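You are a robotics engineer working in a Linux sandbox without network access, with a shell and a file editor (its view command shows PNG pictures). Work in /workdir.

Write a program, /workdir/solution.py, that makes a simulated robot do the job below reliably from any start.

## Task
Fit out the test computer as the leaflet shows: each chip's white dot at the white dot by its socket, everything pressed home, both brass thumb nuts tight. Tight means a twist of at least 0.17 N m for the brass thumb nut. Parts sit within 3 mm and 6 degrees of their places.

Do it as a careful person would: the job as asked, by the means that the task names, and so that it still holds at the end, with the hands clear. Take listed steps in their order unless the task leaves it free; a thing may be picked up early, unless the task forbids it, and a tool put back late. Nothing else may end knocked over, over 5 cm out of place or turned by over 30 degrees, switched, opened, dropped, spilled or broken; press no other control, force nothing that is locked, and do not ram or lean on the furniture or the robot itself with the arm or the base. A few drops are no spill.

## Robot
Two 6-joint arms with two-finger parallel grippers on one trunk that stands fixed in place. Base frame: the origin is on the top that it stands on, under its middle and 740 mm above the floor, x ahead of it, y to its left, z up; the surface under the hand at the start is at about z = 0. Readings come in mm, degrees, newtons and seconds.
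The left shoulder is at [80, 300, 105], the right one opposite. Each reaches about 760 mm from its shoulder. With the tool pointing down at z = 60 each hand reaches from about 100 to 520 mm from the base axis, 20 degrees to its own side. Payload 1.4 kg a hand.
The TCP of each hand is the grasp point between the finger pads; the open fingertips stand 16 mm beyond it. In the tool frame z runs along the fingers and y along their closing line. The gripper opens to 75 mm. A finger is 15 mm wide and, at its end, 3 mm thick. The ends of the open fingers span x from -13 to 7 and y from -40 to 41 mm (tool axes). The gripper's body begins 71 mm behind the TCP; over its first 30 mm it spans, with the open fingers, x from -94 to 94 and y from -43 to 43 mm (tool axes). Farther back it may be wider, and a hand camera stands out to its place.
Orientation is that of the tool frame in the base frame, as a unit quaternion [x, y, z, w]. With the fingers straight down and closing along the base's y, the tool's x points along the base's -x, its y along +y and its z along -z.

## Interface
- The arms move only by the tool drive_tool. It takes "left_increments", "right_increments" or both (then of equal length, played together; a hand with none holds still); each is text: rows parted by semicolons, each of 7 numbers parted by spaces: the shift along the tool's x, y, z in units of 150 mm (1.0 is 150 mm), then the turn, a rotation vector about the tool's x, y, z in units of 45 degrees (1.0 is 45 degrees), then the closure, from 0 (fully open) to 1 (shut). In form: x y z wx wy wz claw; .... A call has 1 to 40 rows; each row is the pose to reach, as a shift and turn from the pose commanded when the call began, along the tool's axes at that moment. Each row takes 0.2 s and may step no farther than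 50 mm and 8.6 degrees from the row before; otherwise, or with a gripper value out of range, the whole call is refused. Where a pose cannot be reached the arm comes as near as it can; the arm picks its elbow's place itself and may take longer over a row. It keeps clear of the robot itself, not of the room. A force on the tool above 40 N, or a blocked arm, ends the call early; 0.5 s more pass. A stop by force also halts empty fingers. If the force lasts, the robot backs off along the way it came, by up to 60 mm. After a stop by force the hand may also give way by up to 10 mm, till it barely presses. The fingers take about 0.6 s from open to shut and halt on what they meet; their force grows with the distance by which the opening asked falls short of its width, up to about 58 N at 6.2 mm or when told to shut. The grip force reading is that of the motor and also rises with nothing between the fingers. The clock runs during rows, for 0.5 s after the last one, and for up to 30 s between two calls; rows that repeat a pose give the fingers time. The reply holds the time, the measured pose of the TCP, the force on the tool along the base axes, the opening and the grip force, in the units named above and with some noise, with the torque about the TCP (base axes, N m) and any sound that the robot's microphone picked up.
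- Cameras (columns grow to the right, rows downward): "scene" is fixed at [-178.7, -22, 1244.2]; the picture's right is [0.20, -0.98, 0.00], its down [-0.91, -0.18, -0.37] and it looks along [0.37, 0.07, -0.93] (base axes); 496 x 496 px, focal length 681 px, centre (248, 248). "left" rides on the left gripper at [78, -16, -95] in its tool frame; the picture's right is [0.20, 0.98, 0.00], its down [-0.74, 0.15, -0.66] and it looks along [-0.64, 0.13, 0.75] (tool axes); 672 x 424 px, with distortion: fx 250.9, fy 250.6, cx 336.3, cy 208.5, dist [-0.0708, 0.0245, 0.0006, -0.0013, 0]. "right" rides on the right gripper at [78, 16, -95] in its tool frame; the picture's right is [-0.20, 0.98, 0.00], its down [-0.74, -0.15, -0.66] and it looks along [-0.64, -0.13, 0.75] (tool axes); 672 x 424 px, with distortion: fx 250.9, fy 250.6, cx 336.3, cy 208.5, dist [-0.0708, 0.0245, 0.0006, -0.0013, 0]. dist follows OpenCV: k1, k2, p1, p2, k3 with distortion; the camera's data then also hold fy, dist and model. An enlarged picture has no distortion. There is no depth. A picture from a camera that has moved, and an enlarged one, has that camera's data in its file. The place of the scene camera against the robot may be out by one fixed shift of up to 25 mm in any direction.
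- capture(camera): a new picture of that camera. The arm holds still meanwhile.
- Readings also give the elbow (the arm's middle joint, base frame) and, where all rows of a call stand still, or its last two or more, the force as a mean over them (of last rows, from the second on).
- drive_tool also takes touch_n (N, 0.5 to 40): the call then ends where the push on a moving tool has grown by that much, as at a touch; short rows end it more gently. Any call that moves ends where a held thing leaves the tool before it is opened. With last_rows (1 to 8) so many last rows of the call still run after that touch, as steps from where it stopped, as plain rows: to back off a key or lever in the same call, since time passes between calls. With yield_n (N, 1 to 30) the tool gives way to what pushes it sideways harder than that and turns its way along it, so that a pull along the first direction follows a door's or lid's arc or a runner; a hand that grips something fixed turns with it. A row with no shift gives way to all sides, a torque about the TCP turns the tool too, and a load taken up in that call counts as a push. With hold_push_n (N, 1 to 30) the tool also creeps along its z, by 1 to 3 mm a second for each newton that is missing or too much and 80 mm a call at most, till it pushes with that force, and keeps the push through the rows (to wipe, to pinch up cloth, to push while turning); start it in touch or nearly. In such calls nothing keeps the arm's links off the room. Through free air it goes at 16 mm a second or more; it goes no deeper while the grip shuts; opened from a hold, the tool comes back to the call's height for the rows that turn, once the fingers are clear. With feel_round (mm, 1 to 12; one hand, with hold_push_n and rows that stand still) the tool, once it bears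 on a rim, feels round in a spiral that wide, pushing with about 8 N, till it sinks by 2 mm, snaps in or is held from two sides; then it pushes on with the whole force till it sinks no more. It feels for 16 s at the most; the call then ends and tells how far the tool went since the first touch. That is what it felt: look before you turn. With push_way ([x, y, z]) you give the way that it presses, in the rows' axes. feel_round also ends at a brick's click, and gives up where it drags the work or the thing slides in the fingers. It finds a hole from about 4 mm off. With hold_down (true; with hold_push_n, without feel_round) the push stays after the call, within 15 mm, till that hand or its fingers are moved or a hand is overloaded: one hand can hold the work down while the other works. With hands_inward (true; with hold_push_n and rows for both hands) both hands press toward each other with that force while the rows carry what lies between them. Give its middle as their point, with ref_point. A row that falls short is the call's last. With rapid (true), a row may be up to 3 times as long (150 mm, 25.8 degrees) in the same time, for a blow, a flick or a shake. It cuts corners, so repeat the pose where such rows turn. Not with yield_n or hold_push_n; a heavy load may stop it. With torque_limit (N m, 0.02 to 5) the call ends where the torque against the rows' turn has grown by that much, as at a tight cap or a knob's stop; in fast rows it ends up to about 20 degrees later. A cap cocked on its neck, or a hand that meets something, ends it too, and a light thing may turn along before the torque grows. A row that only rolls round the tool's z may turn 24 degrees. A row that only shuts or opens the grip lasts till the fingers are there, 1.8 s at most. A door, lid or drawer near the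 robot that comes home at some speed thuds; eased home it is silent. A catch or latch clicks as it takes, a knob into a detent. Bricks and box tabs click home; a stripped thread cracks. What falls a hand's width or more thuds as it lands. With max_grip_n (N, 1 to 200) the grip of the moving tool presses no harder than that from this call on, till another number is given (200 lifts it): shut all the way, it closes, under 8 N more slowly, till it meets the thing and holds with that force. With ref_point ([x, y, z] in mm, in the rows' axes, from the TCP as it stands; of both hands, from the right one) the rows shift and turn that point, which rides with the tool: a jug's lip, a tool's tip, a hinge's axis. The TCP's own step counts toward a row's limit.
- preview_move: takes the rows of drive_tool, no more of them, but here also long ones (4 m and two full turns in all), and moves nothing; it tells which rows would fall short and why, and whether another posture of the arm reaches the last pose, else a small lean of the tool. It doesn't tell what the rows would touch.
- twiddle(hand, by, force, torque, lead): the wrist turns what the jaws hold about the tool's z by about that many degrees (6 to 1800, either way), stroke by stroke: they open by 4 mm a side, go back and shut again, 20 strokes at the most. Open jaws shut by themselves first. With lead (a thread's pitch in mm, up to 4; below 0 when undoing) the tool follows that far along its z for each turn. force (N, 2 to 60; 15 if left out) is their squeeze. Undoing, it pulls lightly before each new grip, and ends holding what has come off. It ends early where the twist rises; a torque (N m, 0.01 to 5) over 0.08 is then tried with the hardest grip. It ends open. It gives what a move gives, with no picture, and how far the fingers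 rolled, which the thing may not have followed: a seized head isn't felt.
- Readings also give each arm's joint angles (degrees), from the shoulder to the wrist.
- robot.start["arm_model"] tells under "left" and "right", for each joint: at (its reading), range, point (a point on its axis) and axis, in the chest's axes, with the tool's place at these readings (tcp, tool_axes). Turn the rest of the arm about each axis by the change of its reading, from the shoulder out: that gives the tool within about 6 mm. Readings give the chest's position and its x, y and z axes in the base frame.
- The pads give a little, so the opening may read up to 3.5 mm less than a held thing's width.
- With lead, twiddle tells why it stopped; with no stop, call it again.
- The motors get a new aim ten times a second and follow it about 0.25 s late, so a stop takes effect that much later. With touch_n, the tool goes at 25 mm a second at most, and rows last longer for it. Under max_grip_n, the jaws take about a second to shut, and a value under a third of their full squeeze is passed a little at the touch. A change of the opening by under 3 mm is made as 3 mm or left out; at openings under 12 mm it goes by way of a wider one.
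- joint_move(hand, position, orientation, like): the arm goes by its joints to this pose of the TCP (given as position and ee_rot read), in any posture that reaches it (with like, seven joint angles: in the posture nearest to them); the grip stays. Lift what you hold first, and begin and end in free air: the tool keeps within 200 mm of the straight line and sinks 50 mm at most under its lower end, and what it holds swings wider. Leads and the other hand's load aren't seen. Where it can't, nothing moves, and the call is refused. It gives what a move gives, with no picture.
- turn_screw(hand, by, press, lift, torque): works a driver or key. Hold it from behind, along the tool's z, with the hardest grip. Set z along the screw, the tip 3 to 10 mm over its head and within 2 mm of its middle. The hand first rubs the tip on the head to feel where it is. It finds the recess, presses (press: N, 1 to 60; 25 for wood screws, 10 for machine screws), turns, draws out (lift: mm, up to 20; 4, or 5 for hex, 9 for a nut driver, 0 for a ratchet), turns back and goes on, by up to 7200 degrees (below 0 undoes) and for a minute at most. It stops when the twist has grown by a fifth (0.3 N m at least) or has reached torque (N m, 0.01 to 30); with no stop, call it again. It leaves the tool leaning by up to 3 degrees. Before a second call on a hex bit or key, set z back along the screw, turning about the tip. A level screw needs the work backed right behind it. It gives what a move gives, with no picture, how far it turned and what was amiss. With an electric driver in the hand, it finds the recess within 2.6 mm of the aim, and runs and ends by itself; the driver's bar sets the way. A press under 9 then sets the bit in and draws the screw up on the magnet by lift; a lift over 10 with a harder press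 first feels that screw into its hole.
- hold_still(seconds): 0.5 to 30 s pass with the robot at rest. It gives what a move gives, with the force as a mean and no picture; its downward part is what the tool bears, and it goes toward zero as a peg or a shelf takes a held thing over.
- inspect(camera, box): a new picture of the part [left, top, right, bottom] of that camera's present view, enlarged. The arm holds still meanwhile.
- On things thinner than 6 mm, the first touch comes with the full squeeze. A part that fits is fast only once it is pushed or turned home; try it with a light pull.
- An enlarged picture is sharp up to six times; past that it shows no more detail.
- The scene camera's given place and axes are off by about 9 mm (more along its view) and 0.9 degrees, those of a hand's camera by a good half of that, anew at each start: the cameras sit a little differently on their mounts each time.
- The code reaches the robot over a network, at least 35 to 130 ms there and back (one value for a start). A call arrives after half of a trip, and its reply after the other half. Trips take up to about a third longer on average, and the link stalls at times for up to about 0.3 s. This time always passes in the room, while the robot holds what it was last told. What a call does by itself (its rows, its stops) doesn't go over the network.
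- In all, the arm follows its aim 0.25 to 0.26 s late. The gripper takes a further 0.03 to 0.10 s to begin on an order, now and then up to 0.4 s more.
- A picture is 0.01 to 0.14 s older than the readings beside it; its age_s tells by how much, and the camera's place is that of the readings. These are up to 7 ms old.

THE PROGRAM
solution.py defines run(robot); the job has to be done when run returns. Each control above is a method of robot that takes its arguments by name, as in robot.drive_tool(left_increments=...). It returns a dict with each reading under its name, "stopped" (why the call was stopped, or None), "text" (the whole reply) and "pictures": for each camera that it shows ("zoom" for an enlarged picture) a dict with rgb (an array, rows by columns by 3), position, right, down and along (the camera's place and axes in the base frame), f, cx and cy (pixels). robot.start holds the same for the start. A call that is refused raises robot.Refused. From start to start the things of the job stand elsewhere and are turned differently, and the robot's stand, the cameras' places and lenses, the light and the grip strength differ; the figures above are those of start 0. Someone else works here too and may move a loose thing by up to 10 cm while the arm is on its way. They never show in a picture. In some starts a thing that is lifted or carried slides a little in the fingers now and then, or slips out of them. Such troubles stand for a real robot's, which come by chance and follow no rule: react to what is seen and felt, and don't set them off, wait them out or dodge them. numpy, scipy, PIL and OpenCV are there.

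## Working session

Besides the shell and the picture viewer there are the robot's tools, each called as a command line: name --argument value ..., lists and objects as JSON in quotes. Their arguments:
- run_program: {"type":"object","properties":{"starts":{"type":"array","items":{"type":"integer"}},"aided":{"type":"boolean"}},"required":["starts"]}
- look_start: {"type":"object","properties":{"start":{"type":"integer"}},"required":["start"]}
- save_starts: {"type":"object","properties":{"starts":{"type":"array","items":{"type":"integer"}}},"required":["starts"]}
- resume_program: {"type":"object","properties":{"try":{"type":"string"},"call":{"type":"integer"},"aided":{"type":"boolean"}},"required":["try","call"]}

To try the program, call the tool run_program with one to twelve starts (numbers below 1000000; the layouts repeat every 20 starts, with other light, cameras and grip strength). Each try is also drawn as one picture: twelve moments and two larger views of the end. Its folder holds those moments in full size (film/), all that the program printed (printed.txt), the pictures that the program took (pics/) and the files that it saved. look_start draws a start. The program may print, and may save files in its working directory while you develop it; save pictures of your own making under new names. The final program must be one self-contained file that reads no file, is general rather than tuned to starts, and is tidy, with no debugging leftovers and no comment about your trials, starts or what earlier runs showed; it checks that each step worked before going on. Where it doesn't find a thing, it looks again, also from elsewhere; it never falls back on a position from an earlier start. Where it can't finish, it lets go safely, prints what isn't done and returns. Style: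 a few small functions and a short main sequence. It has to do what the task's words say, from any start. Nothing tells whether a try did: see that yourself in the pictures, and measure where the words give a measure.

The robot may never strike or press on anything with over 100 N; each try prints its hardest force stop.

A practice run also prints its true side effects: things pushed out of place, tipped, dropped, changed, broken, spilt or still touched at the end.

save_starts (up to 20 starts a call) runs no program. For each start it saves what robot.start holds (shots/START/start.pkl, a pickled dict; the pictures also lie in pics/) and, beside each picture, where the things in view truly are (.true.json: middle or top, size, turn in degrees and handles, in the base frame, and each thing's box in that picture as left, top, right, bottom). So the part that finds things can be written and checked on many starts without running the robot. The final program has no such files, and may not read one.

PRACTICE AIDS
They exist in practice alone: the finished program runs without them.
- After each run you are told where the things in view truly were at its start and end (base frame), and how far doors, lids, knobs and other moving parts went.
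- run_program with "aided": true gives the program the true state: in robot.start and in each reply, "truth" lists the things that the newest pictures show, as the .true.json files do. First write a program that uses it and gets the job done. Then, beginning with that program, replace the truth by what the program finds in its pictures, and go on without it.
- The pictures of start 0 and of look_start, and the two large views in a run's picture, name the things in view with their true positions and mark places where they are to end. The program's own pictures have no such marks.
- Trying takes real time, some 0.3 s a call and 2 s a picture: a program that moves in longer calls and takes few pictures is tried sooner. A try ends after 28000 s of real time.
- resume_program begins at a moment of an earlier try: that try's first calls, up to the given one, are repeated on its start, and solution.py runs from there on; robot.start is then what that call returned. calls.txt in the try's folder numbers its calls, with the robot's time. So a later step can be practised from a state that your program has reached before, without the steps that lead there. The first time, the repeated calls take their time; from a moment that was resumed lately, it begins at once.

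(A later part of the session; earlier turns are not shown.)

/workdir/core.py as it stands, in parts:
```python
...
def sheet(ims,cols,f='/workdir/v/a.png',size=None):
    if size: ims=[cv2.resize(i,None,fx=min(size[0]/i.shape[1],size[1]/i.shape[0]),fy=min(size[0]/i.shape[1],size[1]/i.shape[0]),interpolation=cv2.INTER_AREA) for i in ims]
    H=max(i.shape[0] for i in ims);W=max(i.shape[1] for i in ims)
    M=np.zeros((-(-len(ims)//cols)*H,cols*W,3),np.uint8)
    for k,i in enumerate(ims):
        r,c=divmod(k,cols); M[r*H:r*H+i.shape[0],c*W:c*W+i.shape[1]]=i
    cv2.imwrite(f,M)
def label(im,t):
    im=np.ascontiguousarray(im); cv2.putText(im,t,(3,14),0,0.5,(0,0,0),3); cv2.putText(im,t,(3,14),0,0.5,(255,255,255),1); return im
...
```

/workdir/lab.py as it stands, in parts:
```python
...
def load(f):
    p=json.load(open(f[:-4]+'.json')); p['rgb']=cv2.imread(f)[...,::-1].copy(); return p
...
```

```bash
cd /workdir; cat src/e_plan.py src/f_cell.py
```

```text
# ---------------------------------------------------------------- keeping clear

MARGINS = np.array([1, 4, 12, 42])
MAP_CORNER, MAP_SIZE = np.array([-300, -700]), (1100, 1700)
TUCKED = (-20, 85, 70)
TIP_SKIN = {side: skin(finger(side)[:1], 2) for side in (-1, 1)}
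FINGER_SKIN = {side: skin(finger(side)[1:], 7) for side in (-1, 1)}
BODY_SKIN = skin(PALM + WRIST, 8)


class Relief:
    """The height of whatever stands on the table, widened by each of the margins."""

    def __init__(self, things):
        solids = [carry(thing.pose, corners) for thing in things for corners in thing.shape.corners]
        heights = np.zeros(MAP_SIZE, np.float32)
        for corners in sorted(solids, key=lambda corners: corners[:, 2].max()):
            outline = cv2.convexHull(np.rint(16 * (corners[:, :2] - MAP_CORNER)[:, ::-1]).astype(np.int32))
            cv2.fillConvexPoly(heights, outline, corners[:, 2].max(), shift=4)
        self.maps = np.array([cv2.dilate(heights, np.ones((2 * m - 1,) * 2, np.uint8)) + m - 1 for m in MARGINS])

    def intrusion(self, points, level):
        """How deep the deepest of each set of points lies within the margin of that level."""
        x, y = np.moveaxis(np.clip(np.rint(points[..., :2] - MAP_CORNER).astype(int), 0, np.subtract(MAP_SIZE, 1)), -1, 0)
        return np.maximum(self.maps[level, x, y] - points[..., 2], 0).max(-1)


def intrusion(arm, joints, relief, opening, load=None, wide=False):
    """For each set of true joint angles: how deep hand, load or arm reach into the relief, or into the robot."""
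    tools, (elbow, wrist, centre, motor) = arm.forward(joints), arm.links(joints)
    tips, rest = (np.concatenate([part[side] + (0, side * opening / 2, 0) for side in (-1, 1)]) for part in (TIP_SKIN, FINGER_SKIN))
    fine = tips if load is None else np.r_[tips, load]
    depth = 0
    for points, level in ((fine, 0), (np.r_[rest, BODY_SKIN], 1)):
        placed = points @ tools[:, :3, :3].transpose(0, 2, 1) + tools[:, None, :3, 3]
        depth = np.maximum(depth, relief.intrusion(placed, np.where(wide, 2, level)[..., None]))
    hip = np.array([arm.foot.real, arm.foot.imag, SHOULDER[1]])
    for start, bone, radius in ((hip, elbow - hip, 76), (hip, np.array([[0, 0, -SHOULDER[1]]]), 78)):
        offsets, bone = placed[:, ::3] - start, bone[:, None]
        share = np.clip((offsets * bone).sum(2) / (bone * bone).sum(2), 0, 1)
        depth = np.maximum(depth, radius - norm(offsets - share[..., None] * bone, axis=2).min(1))
    bones = np.stack([elbow + share * (wrist - elbow) for share in np.linspace(0, 1, 5)] + [centre, motor], 1)
    return np.maximum(depth, relief.intrusion(bones, 3))


def detours(arm, joints):
    """Ways out from a posture, each a list of stops: straight up, then folded back, or tucked in high."""
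    ways = []
    for height in (0, 25, 60, 110):
        higher = arm.inverse(raised(arm.forward(joints), height))
        if np.isnan(higher).any():
            higher = joints - (0, height / 8, 0, 0, 0, 0)
        higher = np.clip(higher, arm.limits[:, 0] + arm.offsets + 2, arm.limits[:, 1] + arm.offsets - 2) if height else joints
        ways += [[higher], [higher, higher - (0, 12, 0, 0, 0, 0)], [higher, np.r_[joints[0], TUCKED, joints[4:]]]]
    return ways + [[higher, np.r_[joints[0], TUCKED, 90, 0]]]


def route(arm, goal, relief, load=None):
    """Stops, as true joint angles, on a clear way to the goal."""
    start = arm.joints + arm.offsets
    ends = arm.forward(np.array([start, goal]))[:, :3, 3]

    @functools.cache
    def fault(a, b):
        joints = np.linspace(a, b, int(abs(np.subtract(b, a) * (1, 1, 1, 0.6, 0.5, 0.4)).max() / 1.5) + 2)
        away = norm(arm.forward(joints)[:, None, :3, 3] - ends, axis=2).min(1)
        return np.minimum(intrusion(arm, joints, relief, max(arm.width, arm.opening), load, away > 45), 4)[away > 6].sum()

    ways = [[start, *out, *back[::-1], goal] for out in detours(arm, start) for back in detours(arm, goal)]
    least, best = 8 + 8 * min(intrusion(arm, start[None], relief, arm.width, load, True)[0], 4), None
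    for way in sorted(ways, key=lambda way: abs(np.diff(way, axis=0))[:, :4].max(1).sum()):
        legs = [(tuple(a), tuple(b)) for a, b in zip(way, way[1:]) if abs(b - a).max() > 1e-6]
        if all(total < least for total in itertools.accumulate(fault(*leg) for leg in legs)):
            least, best = sum(fault(*leg) for leg in legs), [np.array(b) for _, b in legs]
            if least == 0:
                break
    if best is None:
        raise Trouble("there is no clear way")
    return best or [goal]


def viewpoints(arm, target, distances, relief):
    """True joint angles from which the camera sees the target above the fingers, and how steeply it then looks."""
    sight = arm.mount[:3, :3] @ (0, -0.25, 1)
    sight /= norm(sight)
    tools, steepness = [], []
    for bearing, dip, bank, distance in itertools.product(range(0, 360, 20), (40, 55, 70, 85), (-20, 0, 20), distances):
        tool = flat(0, 0, 0, bearing) @ pose(turn=(bank, 0, 0)) @ pose(turn=(0, 180 + dip - 63, 0))
        tool[:3, 3] = target - tool[:3, :3] @ (arm.mount[:3, 3] + distance * sight)
        tools.append(tool)
        steepness.append(-tool[2, :3] @ sight)
    joints = arm.inverse(np.array(tools))
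    rows = np.flatnonzero(arm.slack(joints) > 4)
    rows = rows[intrusion(arm, joints[rows], relief, OPENING, wide=True) == 0] if len(rows) else rows
    return joints[rows], np.array(steepness)[rows]


# ---------------------------------------------------------------- the cell

def corners_of(thing, margin=0.0):
    low, high = thing.shape.bounds[:, 0].min(0) - margin, thing.shape.bounds[:, 1].max(0) + margin
    return carry(thing.pose, list(itertools.product(*zip(low, high))))


def table_tint(picture, board):
    """The colour cast of a picture, from the table round the board."""
    around = [(u, v, 0) for u in range(-380, 381, 20) for v in range(-300, 191, 20) if abs(u) > 135 or abs(v) > 115]
    pixels = picture.pixels(carry(board, around))
    colours = picture.sample(pixels[None])[0][picture.holds(pixels)]
    like = likeness(colours, TABLE)
    tint = np.median(np.exp(colours[like >= np.median(like)]) - DARK, axis=0) / TABLE[:3]
    return tint / tint.mean()


def find_board(picture, others, middle, span, doubt):
    """The board's pose as this picture has it, and the score of that."""
    best = 0.0, None
    for _, place in spot(picture, [(0, 246, 202, GREEN)], PCB, middle, span, 4, np.arange(-120, -59, 5), 3):
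        found = fit(picture, [Thing(BOARD, place)], others, doubt, tries=10, enough=0.65)
        best = max(best, (found.score, found.motion @ place), key=lambda pair: pair[0])
        if best[0] > 0.6:
            break
    return best


class Cell:
    """The two arms and all that is known of the things on the table."""

    def __init__(self, robot):
        self.robot, self.arms = robot, [Arm(robot, side) for side in ("left", "right")]
        self.board, self.holders, self.parts, self.sightings = Thing(BOARD, None), [], [], []
        self.scene = Picture(robot.start["pictures"]["scene"])

    def things(self, *without):
        return [thing for thing in [self.board, *self.holders, *self.parts] if thing.pose is not None and thing not in without]

    def relief(self, arm, *without):
        """What this arm has to keep clear of."""
        other = self.arms[arm is self.arms[0]]
        bones = [*other.links(other.joints), carry(other.tool, (-40, 0, -60)), carry(other.tool, (60, 0, -100)), other.tool[:3, 3]]
        bulk = Shape([(np.concatenate([drum(x, y, 0, z + 50, 130, BLACK)[0] for x, y, z in bones]), BLACK)], 100)
        fixed = [Thing(ROOM, self.board.pose), Thing(STANDS, np.eye(4)), Thing(bulk, np.eye(4))]
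        return Relief(self.things(arm.held, *without) + fixed + self.unseen())

    def unseen(self):
        """Room for things that have not been found yet."""
        return [] if self.holders else [Thing(CLUTTER, self.board.pose)]

    def travel(self, arm, joints):
        load = None if arm.held is None else carry(arm.held.in_hand, arm.held.kind.skin)
        stops = route(arm, joints, self.relief(arm), load)
        arm.drift = np.eye(4)
        if not arm.drive(arm.sweep([stop - arm.offsets for stop in stops])):
            raise Trouble("the arm was stopped on its way")

    def calibrate(self, arm):
        """Looks at the board and the fingers in many postures, and solves for joint offsets and camera mount."""
        targets = carry(self.board.pose, [(u, v, PCB) for u, v in ((0, 0), (-60, -30), (60, -30), (40, 40))])
        relief = self.relief(arm)
        views = [viewpoints(arm, target, (190, 250, 330), relief)[0] for target in targets]
        choices, taken, seen = np.concatenate(views), [], 0
        cameras = arm.forward(choices) @ arm.mount
        merit = cameras[:, 2, 3] - 2 * norm(np.cross(cameras[:, :3, 3] - targets[0], cameras[:, :3, :3] @ (0, -0.3, 0.95)), axis=1)
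        for attempt in range(16):
            taken.append(choices[merit.argmax()])
            merit = norm((choices[:, None] - taken) * (1.5, 1, 1, 1, 1.5, 0.5), axis=2).min(1)
            self.travel(arm, taken[-1])
            if attempt < 4:
                arm.grip((OPENING, 45, 20, 60)[attempt])
            seen += self.sight_board(arm, seen)
            if attempt < 4 and seen:
                self.sight_fingers(arm)
            if seen >= 9:
                arm.calibrated = True
                return
        raise Trouble(f"the {arm.side} camera does not find the board")

    def sight_board(self, arm, seen):
        picture = arm.look(corners_of(self.board, 10 if seen else 150))
        others = arm.hand(picture) + self.things(self.board)
        if seen:
            doubt = (8, 8, 8, 2, 2, 2) if seen < 4 else (3, 3, 3, 0.8, 0.8, 0.8)
            place = self.board.pose
        else:
            doubt, (_, place) = (3, 3, 3, 1, 1, 1), find_board(picture, others, self.board.pose[:2, 3], 220, (8, 8, 8, 2.5, 2.5, 4))
            if place is None:
                return False
        found = fit(picture, [Thing(BOARD, place)], others, doubt, picture.pose, tries=12, enough=0.65)
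        if found.score < 0.5 or found.count < 80:
            return False
        if not seen:
            arm.tint = table_tint(picture, found.motion @ place)
        self.add_sighting(arm, picture, found, place, (0.7, 0.7, 0.7, 0.2, 0.2, 0.2))
        return True

    def sight_fingers(self, arm):
        picture = arm.look(carry(arm.tool, list(itertools.product((7,), (-50, 50), (20, -35)))))
        *fingers, palm = arm.hand(picture)
        found = fit(picture, fingers, [palm] + self.things(), (4, 4, 4, 0.4, 0.4, 0.4), picture.pose, tries=10)
        if found.score > 0.55:
            self.add_sighting(arm, picture, found, palm.pose, (0.1, 0.1, 0.3, 0.02, 0.02, 0.1), False)

    def add_sighting(self, arm, picture, found, place, noise, of_board=True):
        spread = inv(found.weight + 1e-3 * np.eye(6)) + np.diag(np.square(noise))
        seen = inv(picture.pose) @ found.motion @ place
        self.sightings.append((arm, arm.joints, picture.given, inv(seen), np.linalg.cholesky(inv(spread)).T, of_board))
        self.solve()

    def solve(self):
        """The joint offsets, camera mounts and board pose that suit all sightings best."""
        def misses(values):
            rows = [values[:24] / np.tile([2] * 6 + [4] * 3 + [0.5] * 3, 2)]
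            for arm, own in zip(self.arms, values[:24].reshape(2, 12)):
                arm.offsets, arm.camera_error = own[:6], pose(own[6:9], own[9:])
            self.board.pose = flat(*values[24:26], 0, values[26])
            for arm, joints, given, seen, weight, of_board in self.sightings:
                read, true = arm.forward(np.array([joints, joints + arm.offsets]))
                expected = inv(true @ inv(read) @ given @ arm.camera_error) @ self.board.pose if of_board else inv(arm.mount)
                rows.append(weight @ gap(np.eye(4), expected @ seen))
            return np.concatenate(rows)

        now = [np.r_[arm.offsets, gap(np.eye(4), arm.camera_error)] for arm in self.arms]
        start = np.r_[now[0], now[1], self.board.pose[:2, 3], heading(self.board.pose[:, 0])]
        misses(least_squares(misses, start, loss="soft_l1", f_scale=2, ftol=1e-4, max_nfev=12).x)
```

```bash
cd /workdir; cat src/g_handle.py; cat core.py dev.py solution.py
```

```text
# ---------------------------------------------------------------- picking and placing

def grips(kind):
    """Tool poses, in the part's frame, that take it across from above; and a cost for each."""
    tools, costs = [], []
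    for turn, tilt, offset in itertools.product((0, 180), (0, -10, 10, -20, 20, -30, 30, -38, -46), kind.offsets):
        tool = flat(0, 0, 0, turn) @ pose(turn=(0, 180 + tilt, 0))
        pad, tips = carry(tool, (1 - 6 * np.clip(tilt / 25, -1, 1), 0, 16)), carry(tool, [(7, 0, 16), (-5, 0, 16)])
        tools.append(flat(offset - pad[0], kind.middle, kind.bite - tips[:, 2].min()) @ tool)
        costs.append(abs(tilt) / 10 + abs(offset) / 8)
    return np.array(tools), np.array(costs)


def lean(in_fuse):
    """The angle from a fuse's axis to the tool's, about their closing line."""
    return np.degrees(np.arctan2(in_fuse[..., 0, 2], -in_fuse[..., 2, 2]))


def upright(in_fuse):
    """The tool's pose in a fuse's frame once the fuse has been swung in line with it."""
    return FUSE_HEAD @ pose(turn=(0, lean(in_fuse), 0)) @ inv(FUSE_HEAD) @ in_fuse


def hurdle(arm, tools, relief, opening):
    """For each row of tool poses: a cost for nearing joint limits; infinite where one of them can't be taken."""
    cost = np.zeros(len(tools))
    for column in tools.transpose(1, 0, 2, 3):
        joints = arm.inverse(column)
        slack = arm.slack(joints)
        cost = np.maximum(cost, np.where(slack > 2, 8 / np.maximum(slack, 2), np.inf))
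        rows = np.flatnonzero(np.isfinite(cost))
        if len(rows):
            cost[rows[intrusion(arm, joints[rows], relief, opening) > 0.5]] = np.inf
    return cost


@dataclass
class Move:
    """A part's pose, as turned to suit the grip, and the pose to which that arm can carry it."""
    cost: float
    arm: Arm
    part: Part
    start: np.ndarray
    grip: np.ndarray
    goal: np.ndarray


def plan(arm, relief, part, goal, kind=None):
    """The best way for this arm to carry a part to a goal: a seat for that kind, else a place on the table."""
    takes, costs = grips(part.kind)
    puts, way = takes, [flat(0, 0, height) for height in (0, 12, 24)]
    starts = [part.pose @ flat(0, 0, 0, turn) for turn in part.kind.turns]
    taking = np.array([hurdle(arm, start @ np.array(way) @ takes[:, None], relief, part.kind.width + 10) for start in starts])
    if kind:
        way = [flat(0, 0, kind.depth + height) for height in (-2, 3, 14)]
        way += [flat(0, 0, kind.depth, -turn) for turn in (50, 100) if kind is NUT]
    if kind is FUSE and part.kind is LYING_FUSE:
        leans = abs(lean(inv(LIE) @ takes))
        puts, costs = np.array([upright(inv(LIE) @ take) for take in takes]), np.where(leans < 60, leans / 20, np.inf)
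    goals = [goal @ flat(0, 0, 0, turn) for turn in (kind or part.kind).turns]
    putting = np.array([hurdle(arm, end @ np.array(way) @ puts[:, None], relief, part.kind.width + 6) for end in goals])
    total = costs + taking.min(0) + putting.min(0) + 2 * (not arm.calibrated)
    best = total.argmin()
    return Move(total[best], arm, part, starts[taking[:, best].argmin()], takes[best], goals[putting[:, best].argmin()])


def sight(cell, arm, anchor, points, doubt=(2, 2, 2, 0.6, 0.6, 0.6)):
    """Looks at these points and learns from the anchor, a thing that stands still, where the tool truly is."""
    if arm.held:
        arm.held.pose = arm.tool @ arm.held.in_hand
        points = [*points, *corners_of(arm.held, 4)]
    picture = arm.look(points)
    found = fit(picture, [anchor], arm.hand(picture) + cell.things(anchor), doubt, flat(*np.mean(points, 0)), 8)
    if found.score < 0.45:
        raise Trouble("things are not where they were")
    arm.drift, picture.pose = inv(found.motion) @ arm.drift, inv(found.motion) @ picture.pose
    return picture


def see_part(cell, arm, part, doubt):
    if part.holder is None:
        return sight(cell, arm, part, corners_of(part, 2.5 * doubt), (doubt, doubt, 2, 0.6, 0.6, doubt))
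    picture = sight(cell, arm, part.holder, corners_of(part, 30), (doubt, doubt, 2, 0.6, 0.6, doubt / 2))
    play = (0.5, 0.3, 0.1, 1, 0.1, 0.3) if part.holder.shape is RACK else (doubt, 0.5, 0.1, 0.2, 0.2, 1)
    found = fit(picture, [part], arm.hand(picture) + cell.things(part), play, tries=6)
    if found.score < 0.35:
        raise Trouble(f"the {part.kind.name} is not where it was")
    part.pose = found.motion @ part.pose


def between_pads(kind, in_hand):
    """The pose in the hand once the pads have centred and squared the part."""
    side = np.sign(in_hand[1, 1])
    squared = np.eye(4)
    squared[:3, :3] = Rotation.align_vectors([(0, side, 0)], [in_hand[:3, 1]])[0].as_matrix() @ in_hand[:3, :3]
    centre = (0, kind.middle, kind.bite)
    squared[:3, 3] = carry(in_hand, centre) * (1, 0, 1) - carry(squared, centre)
    return squared


def see_held(cell, arm, picture):
    """The pose of the held part by this picture, allowing for a slide in the fingers."""
    part = arm.held
    part.pose = arm.tool @ part.in_hand
    others, pads = arm.hand(picture) + cell.things(part), arm.tool @ flat(0, 0, 12)
    firm = fit(picture, [part], others, (0.3, 0.7, 0.3, 1, 0.3, 1), pads, 4)
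    slid = fit(picture, [part], others, (2, 0.7, 2.5, 1, 5, 1), pads, 10, 0.9)
    if slid.score > firm.score + 0.1:
        log("SLID", firm.score, slid.score)
        part.in_hand, firm = inv(arm.tool) @ slid.motion @ part.pose, slid
    part.pose = firm.motion @ part.pose
    return firm.score


def pick(cell, move):
    arm, part, grip = move.arm, move.part, move.grip
    part.pose = move.start
    arm.grip(part.kind.width + 14)
    cell.travel(arm, arm.inverse(raised(part.pose @ grip, 24)))
    see_part(cell, arm, part, 4)
    arm.settle(raised(part.pose @ grip, 11), tries=1)
    see_part(cell, arm, part, 1)
    arm.settle(raised(part.pose @ grip, 5), within=0.8)
    arm.slide((0, 0, -5), 2)
    see_part(cell, arm, part, 1)
    arm.grip(0, 50)
    arm.held, part.in_hand = part, between_pads(part.kind, inv(arm.tool) @ part.pose)
    log("gripped", gap(part.in_hand, inv(grip)), arm.width)
    arm.slide((0, 0, 24))


def around(seat):
    return carry(seat, list(itertools.product((-40, 40), (-30, 30), (0,))))


def line_up(cell, arm, seat, hover):
    part, goal = arm.held, raised(seat, hover)
    for attempt in range(5):
        see_held(cell, arm, sight(cell, arm, cell.board, around(seat)))
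        feet = corners_of(part)[::2]
        miss = carry(goal @ inv(part.pose), feet) - feet
        log("miss", gap(part.pose, goal), "in hand", gap(arm.tool @ part.in_hand, part.pose))
        if norm(miss * (1, 1, 0.4), axis=1).max() < 0.7:
            return
        arm.settle(goal @ inv(part.pose) @ arm.tool, carry(inv(arm.tool), feet), 0.55)


def stand_up(cell, arm, seat):
    """Swings a fuse that was picked up lying into line with the fingers, with its blades against the holder's side."""
    part, length = arm.held, FUSE_HEAD[2, 3]
    angle = np.radians(lean(inv(part.in_hand)))
    side, reach = np.sign(angle), length * abs(np.sin(angle))
    wall, hold = seat @ flat(side * 4.35, 0, 0.5), upright(inv(part.in_hand))

    def head_at(away, leaning):
        """The tool's pose with the fuse's head that far from the wall, and as high as if it leaned by so much."""
        return wall @ flat(side * away, 0, np.sqrt(length ** 2 - leaning ** 2) - length) @ hold

    cell.travel(arm, arm.inverse(raised(head_at(reach + 4, reach), 16)))
    see_held(cell, arm, sight(cell, arm, cell.board, around(seat)))
    hold = upright(inv(part.pose) @ arm.tool)
    arm.settle(raised(head_at(reach + 4, reach), 9), within=1)
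    arm.follow([head_at(reach + 4, reach)])
    arm.grip(0, 3)
    for push in range(6, 48, 3):
        away = side * (inv(wall) @ arm.tool @ inv(hold))[0, 3]
        log(push, away, arm.force, arm.width, truth("fuse"))
        if away < 3:
            break
        arm.follow([head_at(reach - push, min(away + 3, reach))])
    arm.follow([head_at(away - 4, min(abs(away) + 3, reach))])
    arm.grip(0, 50)
    log(truth("fuse"), arm.force)
    part.in_hand = inv(hold)
    picture = sight(cell, arm, cell.board, around(seat))
    others, touch = arm.hand(picture) + cell.things(part), wall @ flat(0, 0, 2.5)
    guesses = [touch @ pose(turn=(0, side * to, 0)) @ flat(0, 0, -3) for to in (0, -15, 15, 30)]
    fits = [(fit(picture, [Thing(FUSE.shape, guess)], others, (0.15, 1, 2.5, 1, 7, 1), touch, 8, 0.8), guess) for guess in guesses]
    found, guess = max(fits, key=lambda pair: pair[0].score)
    part.in_hand = inv(arm.tool) @ found.motion @ guess
    log("stood", lean(inv(part.in_hand)), gap(inv(hold), part.in_hand))
    arm.slide(seat[:3, :3] @ (side * 7, 0, 14))
import glob,os,sys
exec(compile(''.join(open(f).read() for f in sorted(glob.glob('/workdir/src/[a-z]_*.py'))),'/workdir/all.py','exec'))
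import pickle,json,time
np.set_printoptions(precision=2,suppress=True,linewidth=200)
def loadpic(f):
    p=json.load(open(f[:-4]+'.json')); p['rgb']=cv2.imread(f)[...,::-1].copy(); return mkpic(p)
def mkpic(p):
    p=dict(p)
    if 'dist' in p:
        K=np.array([[p['f'],0,p['cx']-.5],[0,p['fy'],p['cy']-.5],[0,0,1]]);K2=K.copy();K2[1,1]=p['f']
        p['rgb']=cv2.undistort(p['rgb'],K,np.array(p['dist']),None,K2)
    return Picture(p)
def overlay(pic,things,others=[],s=1,crop=False,im=None):
    if im is None: im=cv2.resize(pic.rgb[...,::-1],None,fx=s,fy=s,interpolation=cv2.INTER_CUBIC)
    e=visible_edges(pic,things,others,1500)
    if len(e.points):
        px,n,off,st=edge_evidence(pic,e,e.points,e.tangents,1)
        for (u,v),g in zip(px,st.max(1)):
            u,v=int((u+.5)*s),int((v+.5)*s); im[v:v+1+(s>1),u:u+1+(s>1)]=(0,255,255) if g>0.2 else (0,0,255)
        if crop:
            a=np.maximum((px.min(0)-25)*s,0).astype(int);b=((px.max(0)+25)*s).astype(int); im=im[a[1]:b[1],a[0]:b[0]]
    return im
def sheet(ims,cols,f='/workdir/v/a.png',size=None):
    if size: ims=[cv2.resize(i,None,fx=min(size[0]/i.shape[1],size[1]/i.shape[0]),fy=min(size[0]/i.shape[1],size[1]/i.shape[0]),interpolation=cv2.INTER_AREA) for i in ims]
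    H=max(i.shape[0] for i in ims);W=max(i.shape[1] for i in ims)
    M=np.zeros((-(-len(ims)//cols)*H,cols*W,3),np.uint8)
    for k,i in enumerate(ims):
        r,c=divmod(k,cols); M[r*H:r*H+i.shape[0],c*W:c*W+i.shape[1]]=i
    cv2.imwrite(f,M)
def label(im,t):
    im=np.ascontiguousarray(im); cv2.putText(im,t,(3,14),0,0.5,(0,0,0),3); cv2.putText(im,t,(3,14),0,0.5,(255,255,255),1); return im
def out(*a): print(*a,file=open('log.txt','a'))
"""development harness: wraps the robot, logs every fit"""
import core, io, traceback
from core import *
G=core.__dict__
def shape_names():
    return _shape_names()
@functools.cache
def _shape_names():
    N={}
    for k,v in G.items():
        if isinstance(v,(Shape,G.get('Kind',Shape))): N[id(v)]=(k,)
        if hasattr(v,'shape') and isinstance(v.shape,Shape): N[id(v.shape)]=(k,'shape')
        if k in('FINGERS','CARDS'):
            for kk,vv in (v.items() if isinstance(v,dict) else enumerate(v)):
                N[id(vv)]=(k,'[]',kk)
                if hasattr(vv,'shape'): N[id(vv.shape)]=(k,'[]s',kk)
    return N
class Pk(pickle.Pickler):
    def __init__(s,f): super().__init__(f); s.N=shape_names()
    def persistent_id(s,o):
        if isinstance(o,Robot): return ('robot',)
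        if type(o).__name__=='Picture' and not getattr(o,'_raw',0): return ('pic',getattr(o,'call',0),getattr(o,'cam','left'),o.pose,o.given,getattr(o,'tint',1.0))
        return s.N.get(id(o))
class Un(pickle.Unpickler):
    def __init__(s,f,run,robot=None): super().__init__(f); s.run=run; s.robot=robot; s.cache={}
    def persistent_load(s,p):
        if p[0]=='robot': return s.robot
        if p[0]=='pic': return LazyPic(s.run,*p[1:]) if s.robot is None else LazyPic(s.run,*p[1:]).get()
        v=G[p[0]]
        return v if len(p)==1 else v.shape if p[1]=='shape' else v[p[2]] if p[1]=='[]' else v[p[2]].shape
@functools.cache
def pic_index(run): return [(f[:-5]+'.png',json.load(open(f))) for f in sorted(glob.glob(f'{run}/pics/???_*.json')) if 'true' not in f]
def pic_file(run,cam,given,call):
    if not call:
        f=f'{run}/pics/000_{cam}.png'
        return f if os.path.exists(f) else sorted(glob.glob(f"/workdir/runs/*_start{run.split('_start')[1]}/pics/000_{cam}.png"))[0]
    L=[(f,d) for f,d in pic_index(run) if f.endswith(cam+'.png') and abs(np.array(d['position'])-given[:3,3]).max()<.01 and abs(np.array(d['along'])-given[:3,2]).max()<2e-4]
    if isinstance(call,tuple): L=[(f,d) for f,d in L if (d['f'],d['cx'],d['cy'],d.get('age_s'))==call[1:]]
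    if not L:
        for other in sorted(glob.glob(f"/workdir/runs/*_start{run.split('_start')[1]}"))[::-1]:
            if os.path.basename(other)<os.path.basename(run): return pic_file(other,cam,given,call)
    return L[0][0]
class LazyPic:
    def __init__(s,*a): s.a=a; s.call=a[1]
    def get(s):
        run,call,cam,P,given,tint=s.a; f=pic_file(run,cam,given,call)
        d=json.load(open(f[:-4]+'.json')); d['rgb']=cv2.imread(f)[...,::-1].copy(); p=Picture(d,tint); p.pose,p.given=P,given; p.call,p.cam,p.tint=call,cam,tint; return p
def dump(o,f):
    with open(f,'wb') as h: Pk(h).dump(o)
def undump(run,f,robot=None): return Un(open(f'{run}/{f}','rb'),run,robot).load()
class Robot:
    def __init__(s,r): s.r=r; s.start=r.start; s.Refused=r.Refused; s.n=0; s.p=0; s.t=0; s.real=0; s.truth=r.start.get('truth')
    def __getattr__(s,name):
        def call(**kw):
            t=time.time(); s.n+=1; s.p+=1+(name=='inspect'); o=getattr(s.r,name)(**kw); s.real+=time.time()-t; s.t=o.get('t',s.t); s.last=o
            for c,p in o.get('pictures',{}).items(): p['call'],p['cam']=(s.n,p['f'],p['cx'],p['cy'],p.get('age_s')),c
            if o.get('truth'): s.truth=o['truth']
            if o.get('stopped') or 'out of reach' in o.get('text','') or (name in ('twiddle',) or 'feel_round' in kw) or 'ound' in o.get('text',''):
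                log('  REPLY',name,{k:v for k,v in kw.items() if 'incr' not in k},'|',o.get('stopped'),'|',' / '.join(l for l in o['text'].split('\n') if not any(l.strip().startswith(w) for w in SKIP))[:420])
            return o
        return call
SKIP=('t:','left_','right_','chest','stopped')
ROBOT=[None]; FITS=[]
def log(*a): R=ROBOT[0]; out('%4d %6.0f'%(R.n,R.t) if R else '',*a)
G['log']=log
_init=Picture.__init__
def init(s,data,tint=1.0):
    _init(s,data,tint); s.call=data.get('call',0); s.cam=data.get('cam','scene' if data['rgb'].shape[1]==496 else 'left'); s.tint=tint
Picture.__init__=init
_fit=fit
def name_of(t): return getattr(getattr(t,'kind',None),'name',None) or (shape_names().get(id(t.shape)) or ('?',))[0]
def fit(picture,things,others,doubt,frame=None,tries=1,enough=0.75):
    t=time.time(); f=_fit(picture,things,others,doubt,frame,tries,enough)
    if ROBOT[0]:
        cp=lambda L:[Thing(x.shape,x.pose.copy()) for x in L]
        FITS.append(dict(pic=picture,things=cp(things),others=cp(others),doubt=doubt,frame=frame,tries=tries,enough=enough,motion=f.motion,score=f.score,count=f.count,name=name_of(things[0]),by=sys._getframe(1).f_code.co_name))
        log('   fit#%d'%(len(FITS)-1),FITS[-1]['by'],FITS[-1]['name'],'%.2f n=%d'%(f.score,f.count),gap(things[0].pose,f.motion@things[0].pose).round(1),'%.1fs'%(time.time()-t))
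        FITS[-1]['pic']=light(picture)
    return f
def light(p):
    q=Picture.__new__(Picture); q.__dict__={k:v for k,v in p.__dict__.items() if k not in('log','rgb')}; return q
G['fit']=fit
CELL=[None]; _cinit=Cell.__init__
def cinit(s,*a): _cinit(s,*a); CELL[0]=s
Cell.__init__=cinit
_route=route
def route(arm,goal,relief,load=None):
    try: return _route(arm,goal,relief,load)
    except Trouble: log('NO ROUTE',arm.side,arm.joints+arm.offsets,goal); raise
G['route']=route
DRIVES=[]; _drive=Arm.drive
def drive(s,path,**kw):
    ok=_drive(s,path,**kw); DRIVES.append(dict(n=ROBOT[0].n,side=s.side,told=s.inverse(s.told),joints=s.joints,force=s.force,torque=np.array(s.reply[s.side+'_wrist_torque']),kw=kw,ok=ok,offsets=s.offsets.copy())); return ok
Arm.drive=drive
def truth(name):
    return [(t['centre'],t['foot_top_z'],t['yaw'],t['tilt']) for t in (ROBOT[0].truth or []) if name in t['name']]
G['truth']=truth
def checkpoint(): dump(CELL[0],'cell_%d.pkl'%ROBOT[0].n); log('CHECKPOINT')
def resume(robot,run,n):
    run='/workdir/runs/'+run; robot.n=n; cell=CELL[0]=undump(run,'cell_%d.pkl'%n,robot)
    for a in cell.arms: a.read(robot.start); a.drift=getattr(a,'drift',np.eye(4))
    return cell
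def side_view(cell,arm,name):
    other=cell.arms[arm is cell.arms[0]]; part=arm.held
    T=flat(270,-110 if arm.side=='right' else 110,135)@pose(turn=(0,170,0)); cell.travel(arm,arm.inverse(T)); part.pose=arm.tool@part.in_hand
    target=carry(part.pose,(0,0,part.kind.height/3)); J,st=viewpoints(other,target,(260,),Relief(cell.things(part)+[Thing(ROOM,cell.board.pose)])); C=other.forward(J)@other.mount
    k=np.argmax(abs((C[:,:3,3]-target)@part.pose[:3,1])/norm(C[:,:3,3]-target,axis=1)-norm(C[:,:3,3]-target,axis=1)/1000)
    home=other.inverse(other.told); other.drive(other.sweep([J[k]-other.offsets])); p=other.look(corners_of(part,20)); dump((light(p),part,arm.fingers(arm.tool)),name+'.pkl'); other.drive(other.sweep([home]))
def harness(robot,body):
    R=ROBOT[0]=Robot(robot); t=time.time(); c=time.process_time()
    try: body(R)
    except Exception: s=traceback.format_exc(); log(s); print(s[-700:])
    finally:
        dump(FITS,'fits.pkl'); dump(DRIVES,'drives.pkl'); dump(CELL[0],'cell.pkl'); print('calls',R.n,'robot s %.0f real %.0f (in calls %.0f) cpu %.0f'%(R.t,time.time()-t,R.real,time.process_time()-c))
def show(run,idx,cols=3,size=(560,354),crop=False,f='/workdir/v/a.png',refit=False):
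    F=undump(run,'fits.pkl'); ims=[]
    for i in idx:
        d=F[i]; p=d['pic'].get(); m,s=d['motion'],d['score']
        if refit: r=_fit(p,d['things'],d['others'],d['doubt'],d['frame'],d['tries'],d['enough']); m,s=r.motion,r.score
        ims.append(label(overlay(p,[Thing(t.shape,m@t.pose) for t in d['things']],d['others'],2 if size[0]>680 or crop else 1,crop),f"#{i} c{p.call[0] if p.call else 0} {d['name']} {s:.2f}"))
    sheet(ims,cols,f,size)
def true_pose(t):
    c=np.array(t['centre']); return flat(c[0],c[1],t['foot_top_z'][0],t['yaw'])
KINDS={'processor chip':PROCESSOR,'video chip':VIDEO,'test rom chip':ROM,'clock chip':CLOCK,'heat sink':SINK,'blade fuse':FUSE,'memory module':MEMORY,'red plug-in card':CARDS[0],'yellow plug-in card':CARDS[1],'blue plug-in card':CARDS[2],'card clamp bar':BAR,'brass thumb nut':NUT}
def setup6(robot,arms=('left',)):
    cell=Cell(robot); cell.board.pose=find_board(cell.scene,[],(300,100),450,(10,10,.3,.1,.1,4))[1]
    for arm in cell.arms:
        if arm.side in arms:
            cell.calibrate(arm)
            if len(arms)>1: park(cell,arm)
    C=cell.board.pose@inv(flat(315,30,0,-90))@flat(0,2)
    return parts6(cell)
def parts6(cell):
    C=cell.board.pose@inv(flat(315,30,0,-90))@flat(0,2)
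    tray,rack=cell.holders=[Thing(TRAY,C@flat(248,262,0,-93)@flat(6.5,23.7)),Thing(RACK,C@flat(240,-208,0,-89)@flat(2.5,0))]
    L=[(PROCESSOR,flat(203,226,11.5,-93)),(VIDEO,flat(295,262,11.5,87)),(ROM,flat(251,290,11.5,-93)),(ROM,flat(207,300,11.5,87)),(CLOCK,flat(248,222,11.5,-93)),(SINK,flat(459,330,0,49)),(BAR,flat(451,63,0,92)),(NUT,flat(456,-52)),(NUT,flat(434,-195))]
    L+=[(LYING_FUSE,flat(x,y,0,a+90)@flat(-8.3,0)) for x,y,a in ((151,112,65),(147,27,143))]
    cell.parts=[Part(k,C@T,tray if i<5 else None) for i,(k,T) in enumerate(L)]
    cell.parts+=[Part(MEMORY,rack.pose@pose((0,-95+28*k,7.5),(2,0,0)),rack) for k in range(4)]+[Part(CARDS[c],rack.pose@pose((0,25+34*k,7.5),(1.5,0,0)),rack) for k,c in enumerate((0,2,1))]
    return cell
def park(cell,arm): cell.travel(arm,np.array([0,-20,85,70,90,0.]))
import sys; sys.path.insert(0,'/workdir')
from dev import *
def top_press(cell,arm,part,seat,n):
    T=arm.tool; g=inv(seat)@T; tips=carry(g,[(7,0,16),(-5,0,16)]); low=tips[tips[:,2].argmin()] if abs(np.diff(tips[:,2]))>1 else tips.mean(0)
    g[:3,3]+=np.array([0,0,part.kind.height+5])-low; point=carry(inv(g),(0,0,part.kind.height+5))
    arm.grip(0,30); arm.settle(seat@g,tries=2); arm.slide((0,0,-9),2); q0=arm.inverse(arm.told); at=lambda:carry(inv(seat)@arm.tool,point)-(0,0,part.kind.height)
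    log('top',at(),arm.force)
    for k in n:
        arm.drive(arm.sweep([q0+arm.strain((0,0,-k),point)],4)); log('push',k,at(),arm.force,truth('fuse'))
    arm.drive(arm.sweep([q0],10)); log('relaxed',at(),arm.force); arm.slide((0,0,30))
def body(robot):
    cell=resume(robot,'034_start6',69); arm=cell.arms[0]; part=arm.held; seat=cell.board.pose@SEATS[6][1]
    if (seat@upright(inv(part.in_hand)))[0,0]>0: seat=seat@flat(0,0,0,180)
    if 1:
        stand_up(cell,arm,seat); checkpoint()
        line_up(cell,arm,seat,part.kind.depth+4); held=inv(arm.tool)@part.pose; checkpoint()
        at=lambda:gap(seat,arm.tool@held)
        arm.slide((0,0,-part.kind.depth-4-2),2); log('down',at(),arm.force,truth('fuse'))
        see_held(cell,arm,sight(cell,arm,cell.board,around(seat))); log('landed',gap(seat,part.pose))
        q0=arm.inverse(arm.told)
        for n in (4,8,12,16):
            arm.drive(arm.sweep([q0+arm.strain((0,0,-n),part.in_hand[:3,3])],4)); log('push',n,at(),arm.force,truth('fuse'))
        arm.drive(arm.sweep([q0],10)); log('relaxed',at(),arm.force)
        arm.grip(part.kind.width+12); arm.slide((0,0,25)); arm.held=None; part.pose=seat
        p=sight(cell,arm,cell.board,around(seat)); f=G['fit'](p,[part],arm.hand(p)+cell.things(part),(.3,.3,2,1,1,.3),None,6); log('released',gap(seat,f.motion@seat),truth('fuse'))
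        top_press(cell,arm,part,seat,(10,20,30))
        p=sight(cell,arm,cell.board,around(seat)); f=G['fit'](p,[part],arm.hand(p)+cell.things(part),(.3,.3,2,1,1,.3),None,6); log('pressed',gap(seat,f.motion@seat),truth('fuse'))
def run(robot): harness(robot,body)
```

```bash
cd /workdir; python -c "
from core import *
ims=[label(cv2.imread(f'shots/{s}/pics/000_scene.png'),str(s)) for s in range(12)]
sheet(ims,4,size=(496,496))
"; python -c "
import json
for t in json.load(open('/workdir/shots/6/pics/000_scene.true.json')): print(t)
" | cut -c1-260 | head -40; cat truths.py
```

```text
time_s
things
import json
allt={}
for i in range(20):
    seen={}
    for c in ['scene','left','right']:
        for t in json.load(open(f'shots/{i}/pics/000_{c}.true.json'))['things']:
            seen[(t['name'],tuple(t['centre']))]=t
    allt[i]=list(seen.values())
names=sorted({t['name'] for v in allt.values() for t in v})
print(names)
for n in names:
    if 'memory' in n or 'blue' in n or 'yellow' in n: continue
    print(n, [t['size'] for v in allt.values() for t in v if t['name']==n][0])
    for i in range(20):
        print('  ',i,' | '.join(f"{[int(x) for x in t['centre']]} y{t['yaw']:.0f} t{t['tilt']}" for t in allt[i] if t['name']==n))
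```

View /workdir/v/a.png

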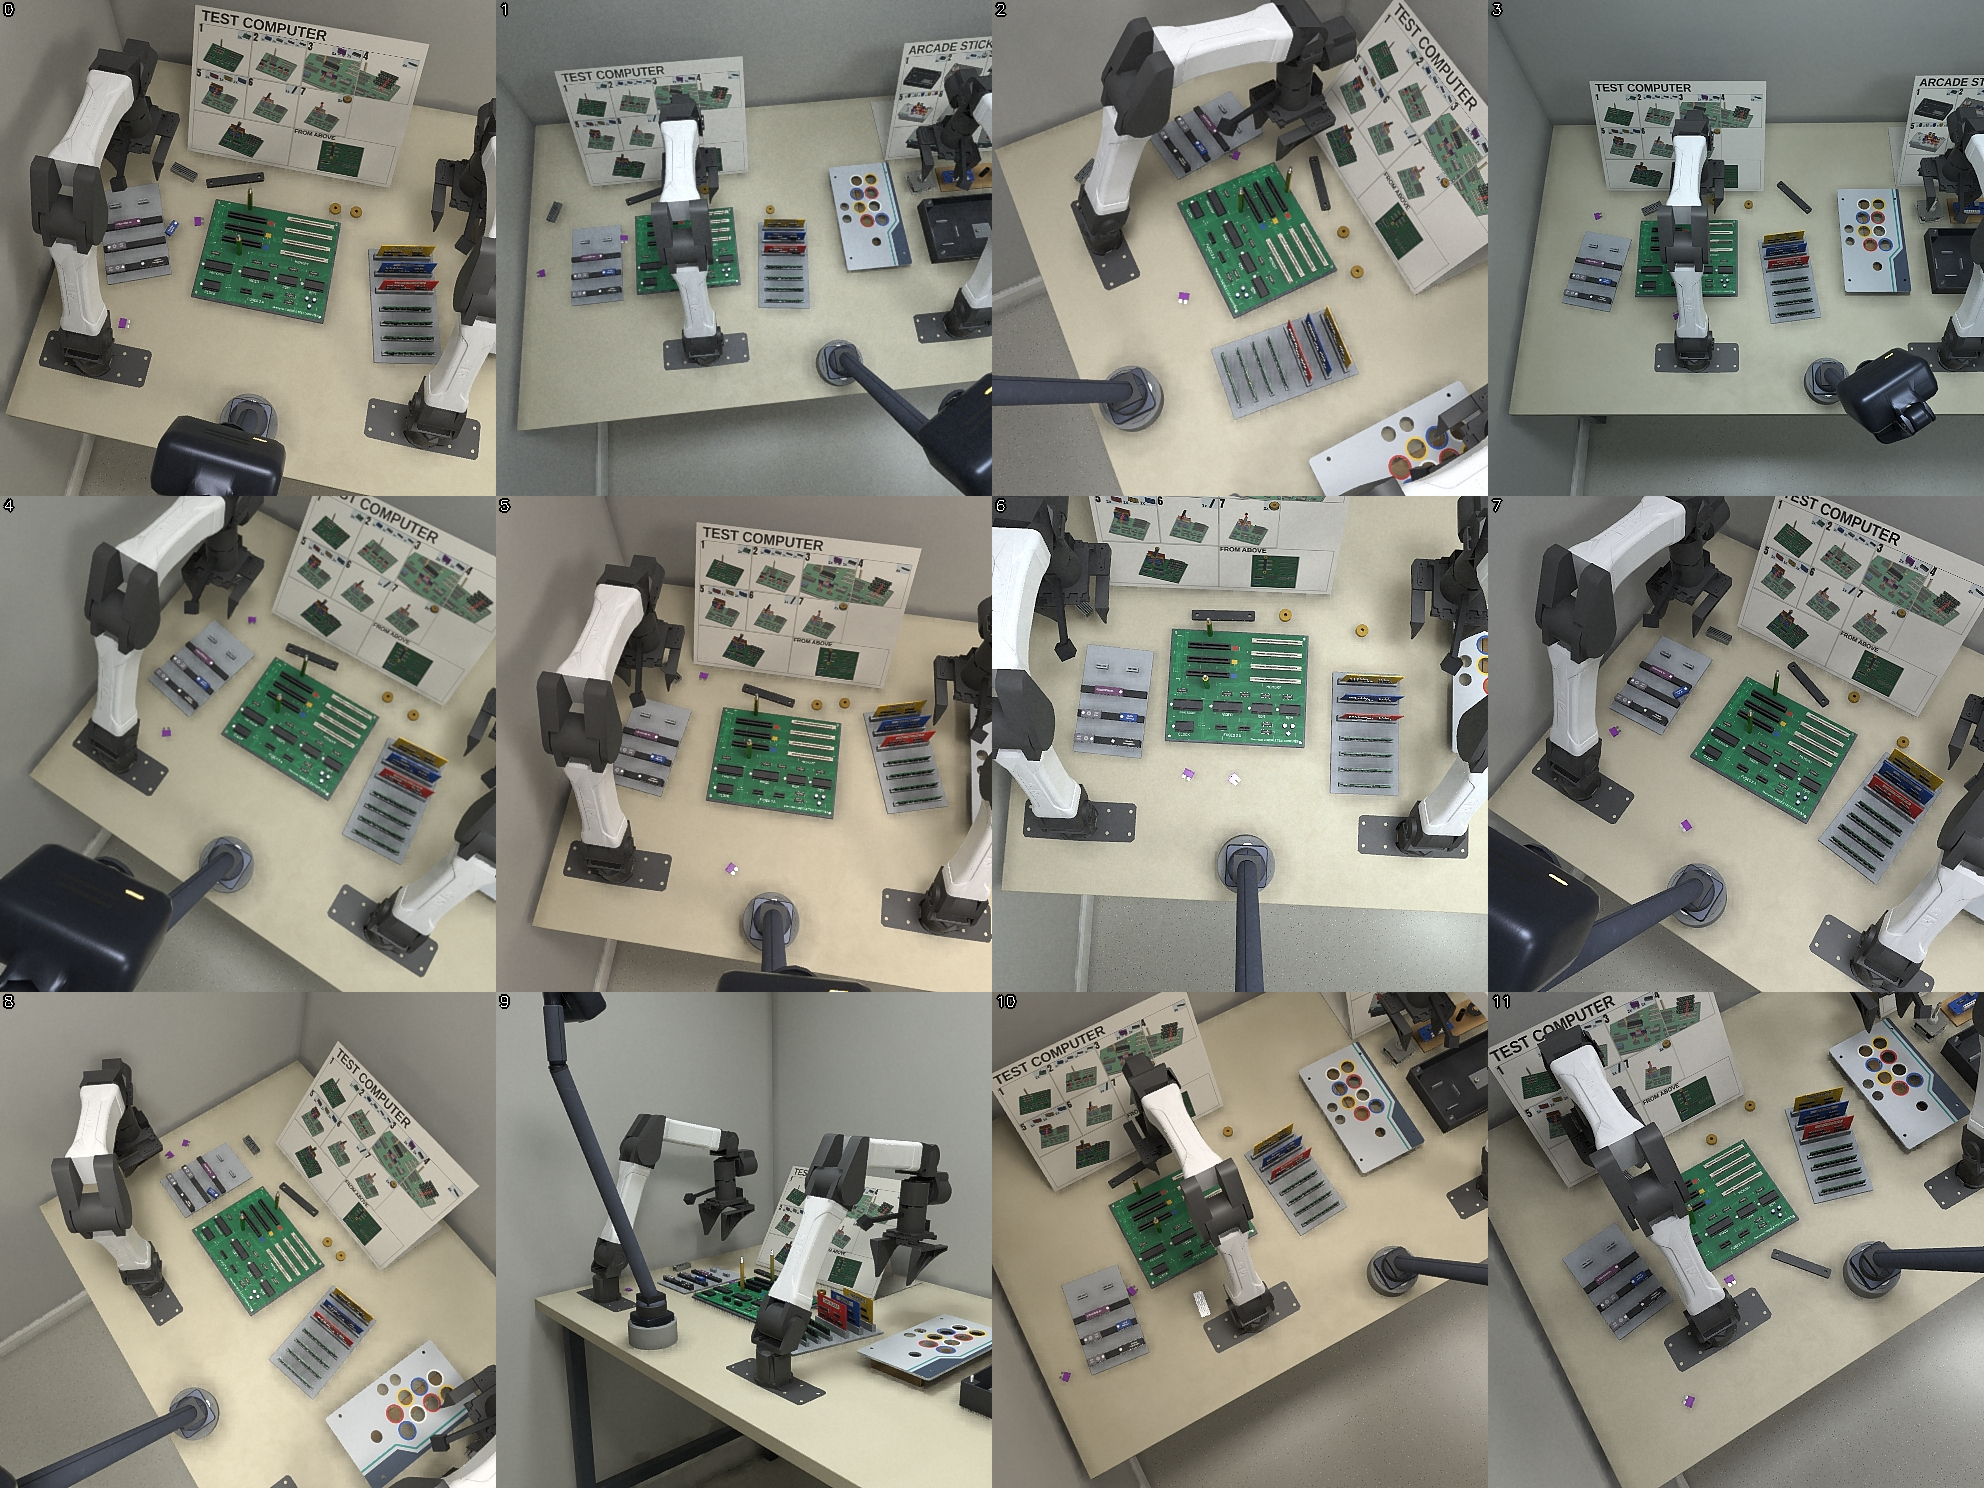

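```bash
cd /workdir; cat > t21.py <<'E'
from dev import *
import json
def things(i):
    seen={}
    for c in ['scene','left','right']:
        for t in json.load(open(f'shots/{i}/pics/000_{c}.true.json'))['things']:
            seen[(t['name'],tuple(t['centre']))]=t
    return list(seen.values())
if __name__=='__main__':
    print(sorted({t['name'] for i in range(20) for t in things(i)}))
    print(things(6)[0])
    B=pickle.load(open('boards.pkl','rb')); print(type(B))
    for i in range(20):
        T=things(i); s=''
        for key,sh in (('board','B'),('tray','T'),('rack','R'),('fuse','f'),('sink','s'),('bar','b'),('nut','n')):
            for t in T:
                if key in t['name']: s+=f" {sh}({t['centre'][0]:.0f},{t['centre'][1]:.0f}"+(f",z{t['foot_top_z'][0]:.0f}" if t['foot_top_z'][0]>1 else '')+(f"/{t['yaw']:.0f})" if sh in 'BTR' else ')')
        print(i,s)
E
python t21.py
```

```text
['blade fuse', 'blue plug-in card', 'brass thumb nut', 'card clamp bar', 'clock chip', 'heat sink', 'memory module', 'processor chip', 'red plug-in card', 'test rom chip', 'video chip', 'yellow plug-in card']
{'name': 'card clamp bar', 'centre': [451.0, 63.0, 4.0], 'size': [18.0, 118.0, 8.0], 'yaw': 2.0, 'tilt': 0, 'foot_top_z': [0.0, 8.0]}
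<class 'dict'>
0  f(135,266) f(367,178) s(466,234) b(471,128)
1  f(290,693) f(359,486) s(453,664) b(478,422)
2  f(146,128) f(358,357) s(81,447) b(479,227)
3  f(165,352) f(437,571) s(456,429) b(488,53)
4  f(467,247) f(155,254) s(532,330) b(463,92)
5  f(489,213) f(86,84) s(487,285) b(464,65)
6  f(147,27) f(151,112) s(459,330) b(451,63)
7  f(180,313) f(92,89) s(475,259) b(471,41)
8  f(328,574) f(273,568) s(463,471) b(472,277)
9  f(363,181) s(340,380) b(466,159) n(456,-41) n(453,-93)
10  f(134,691) f(227,492) s(132,379) b(467,375)
11  f(-23,412) f(126,233) s(413,299) b(83,100)
12  f(395,259,z6) f(296,362) s(365,380) b(469,103)
13  f(256,391) f(164,208) s(474,253) b(467,111)
14  f(479,481) f(352,514,z6) s(471,219) b(453,345)
15  f(474,453) f(415,595,z6) s(137,336) b(151,489)
16  f(482,-5,z8) f(447,106) s(384,363) b(477,44)
17  f(418,357) f(337,498) s(413,514) b(451,208)
18  f(461,554) f(382,699) s(153,441) b(469,451)
19  f(372,481) f(110,624) s(304,540) b(427,225)
```

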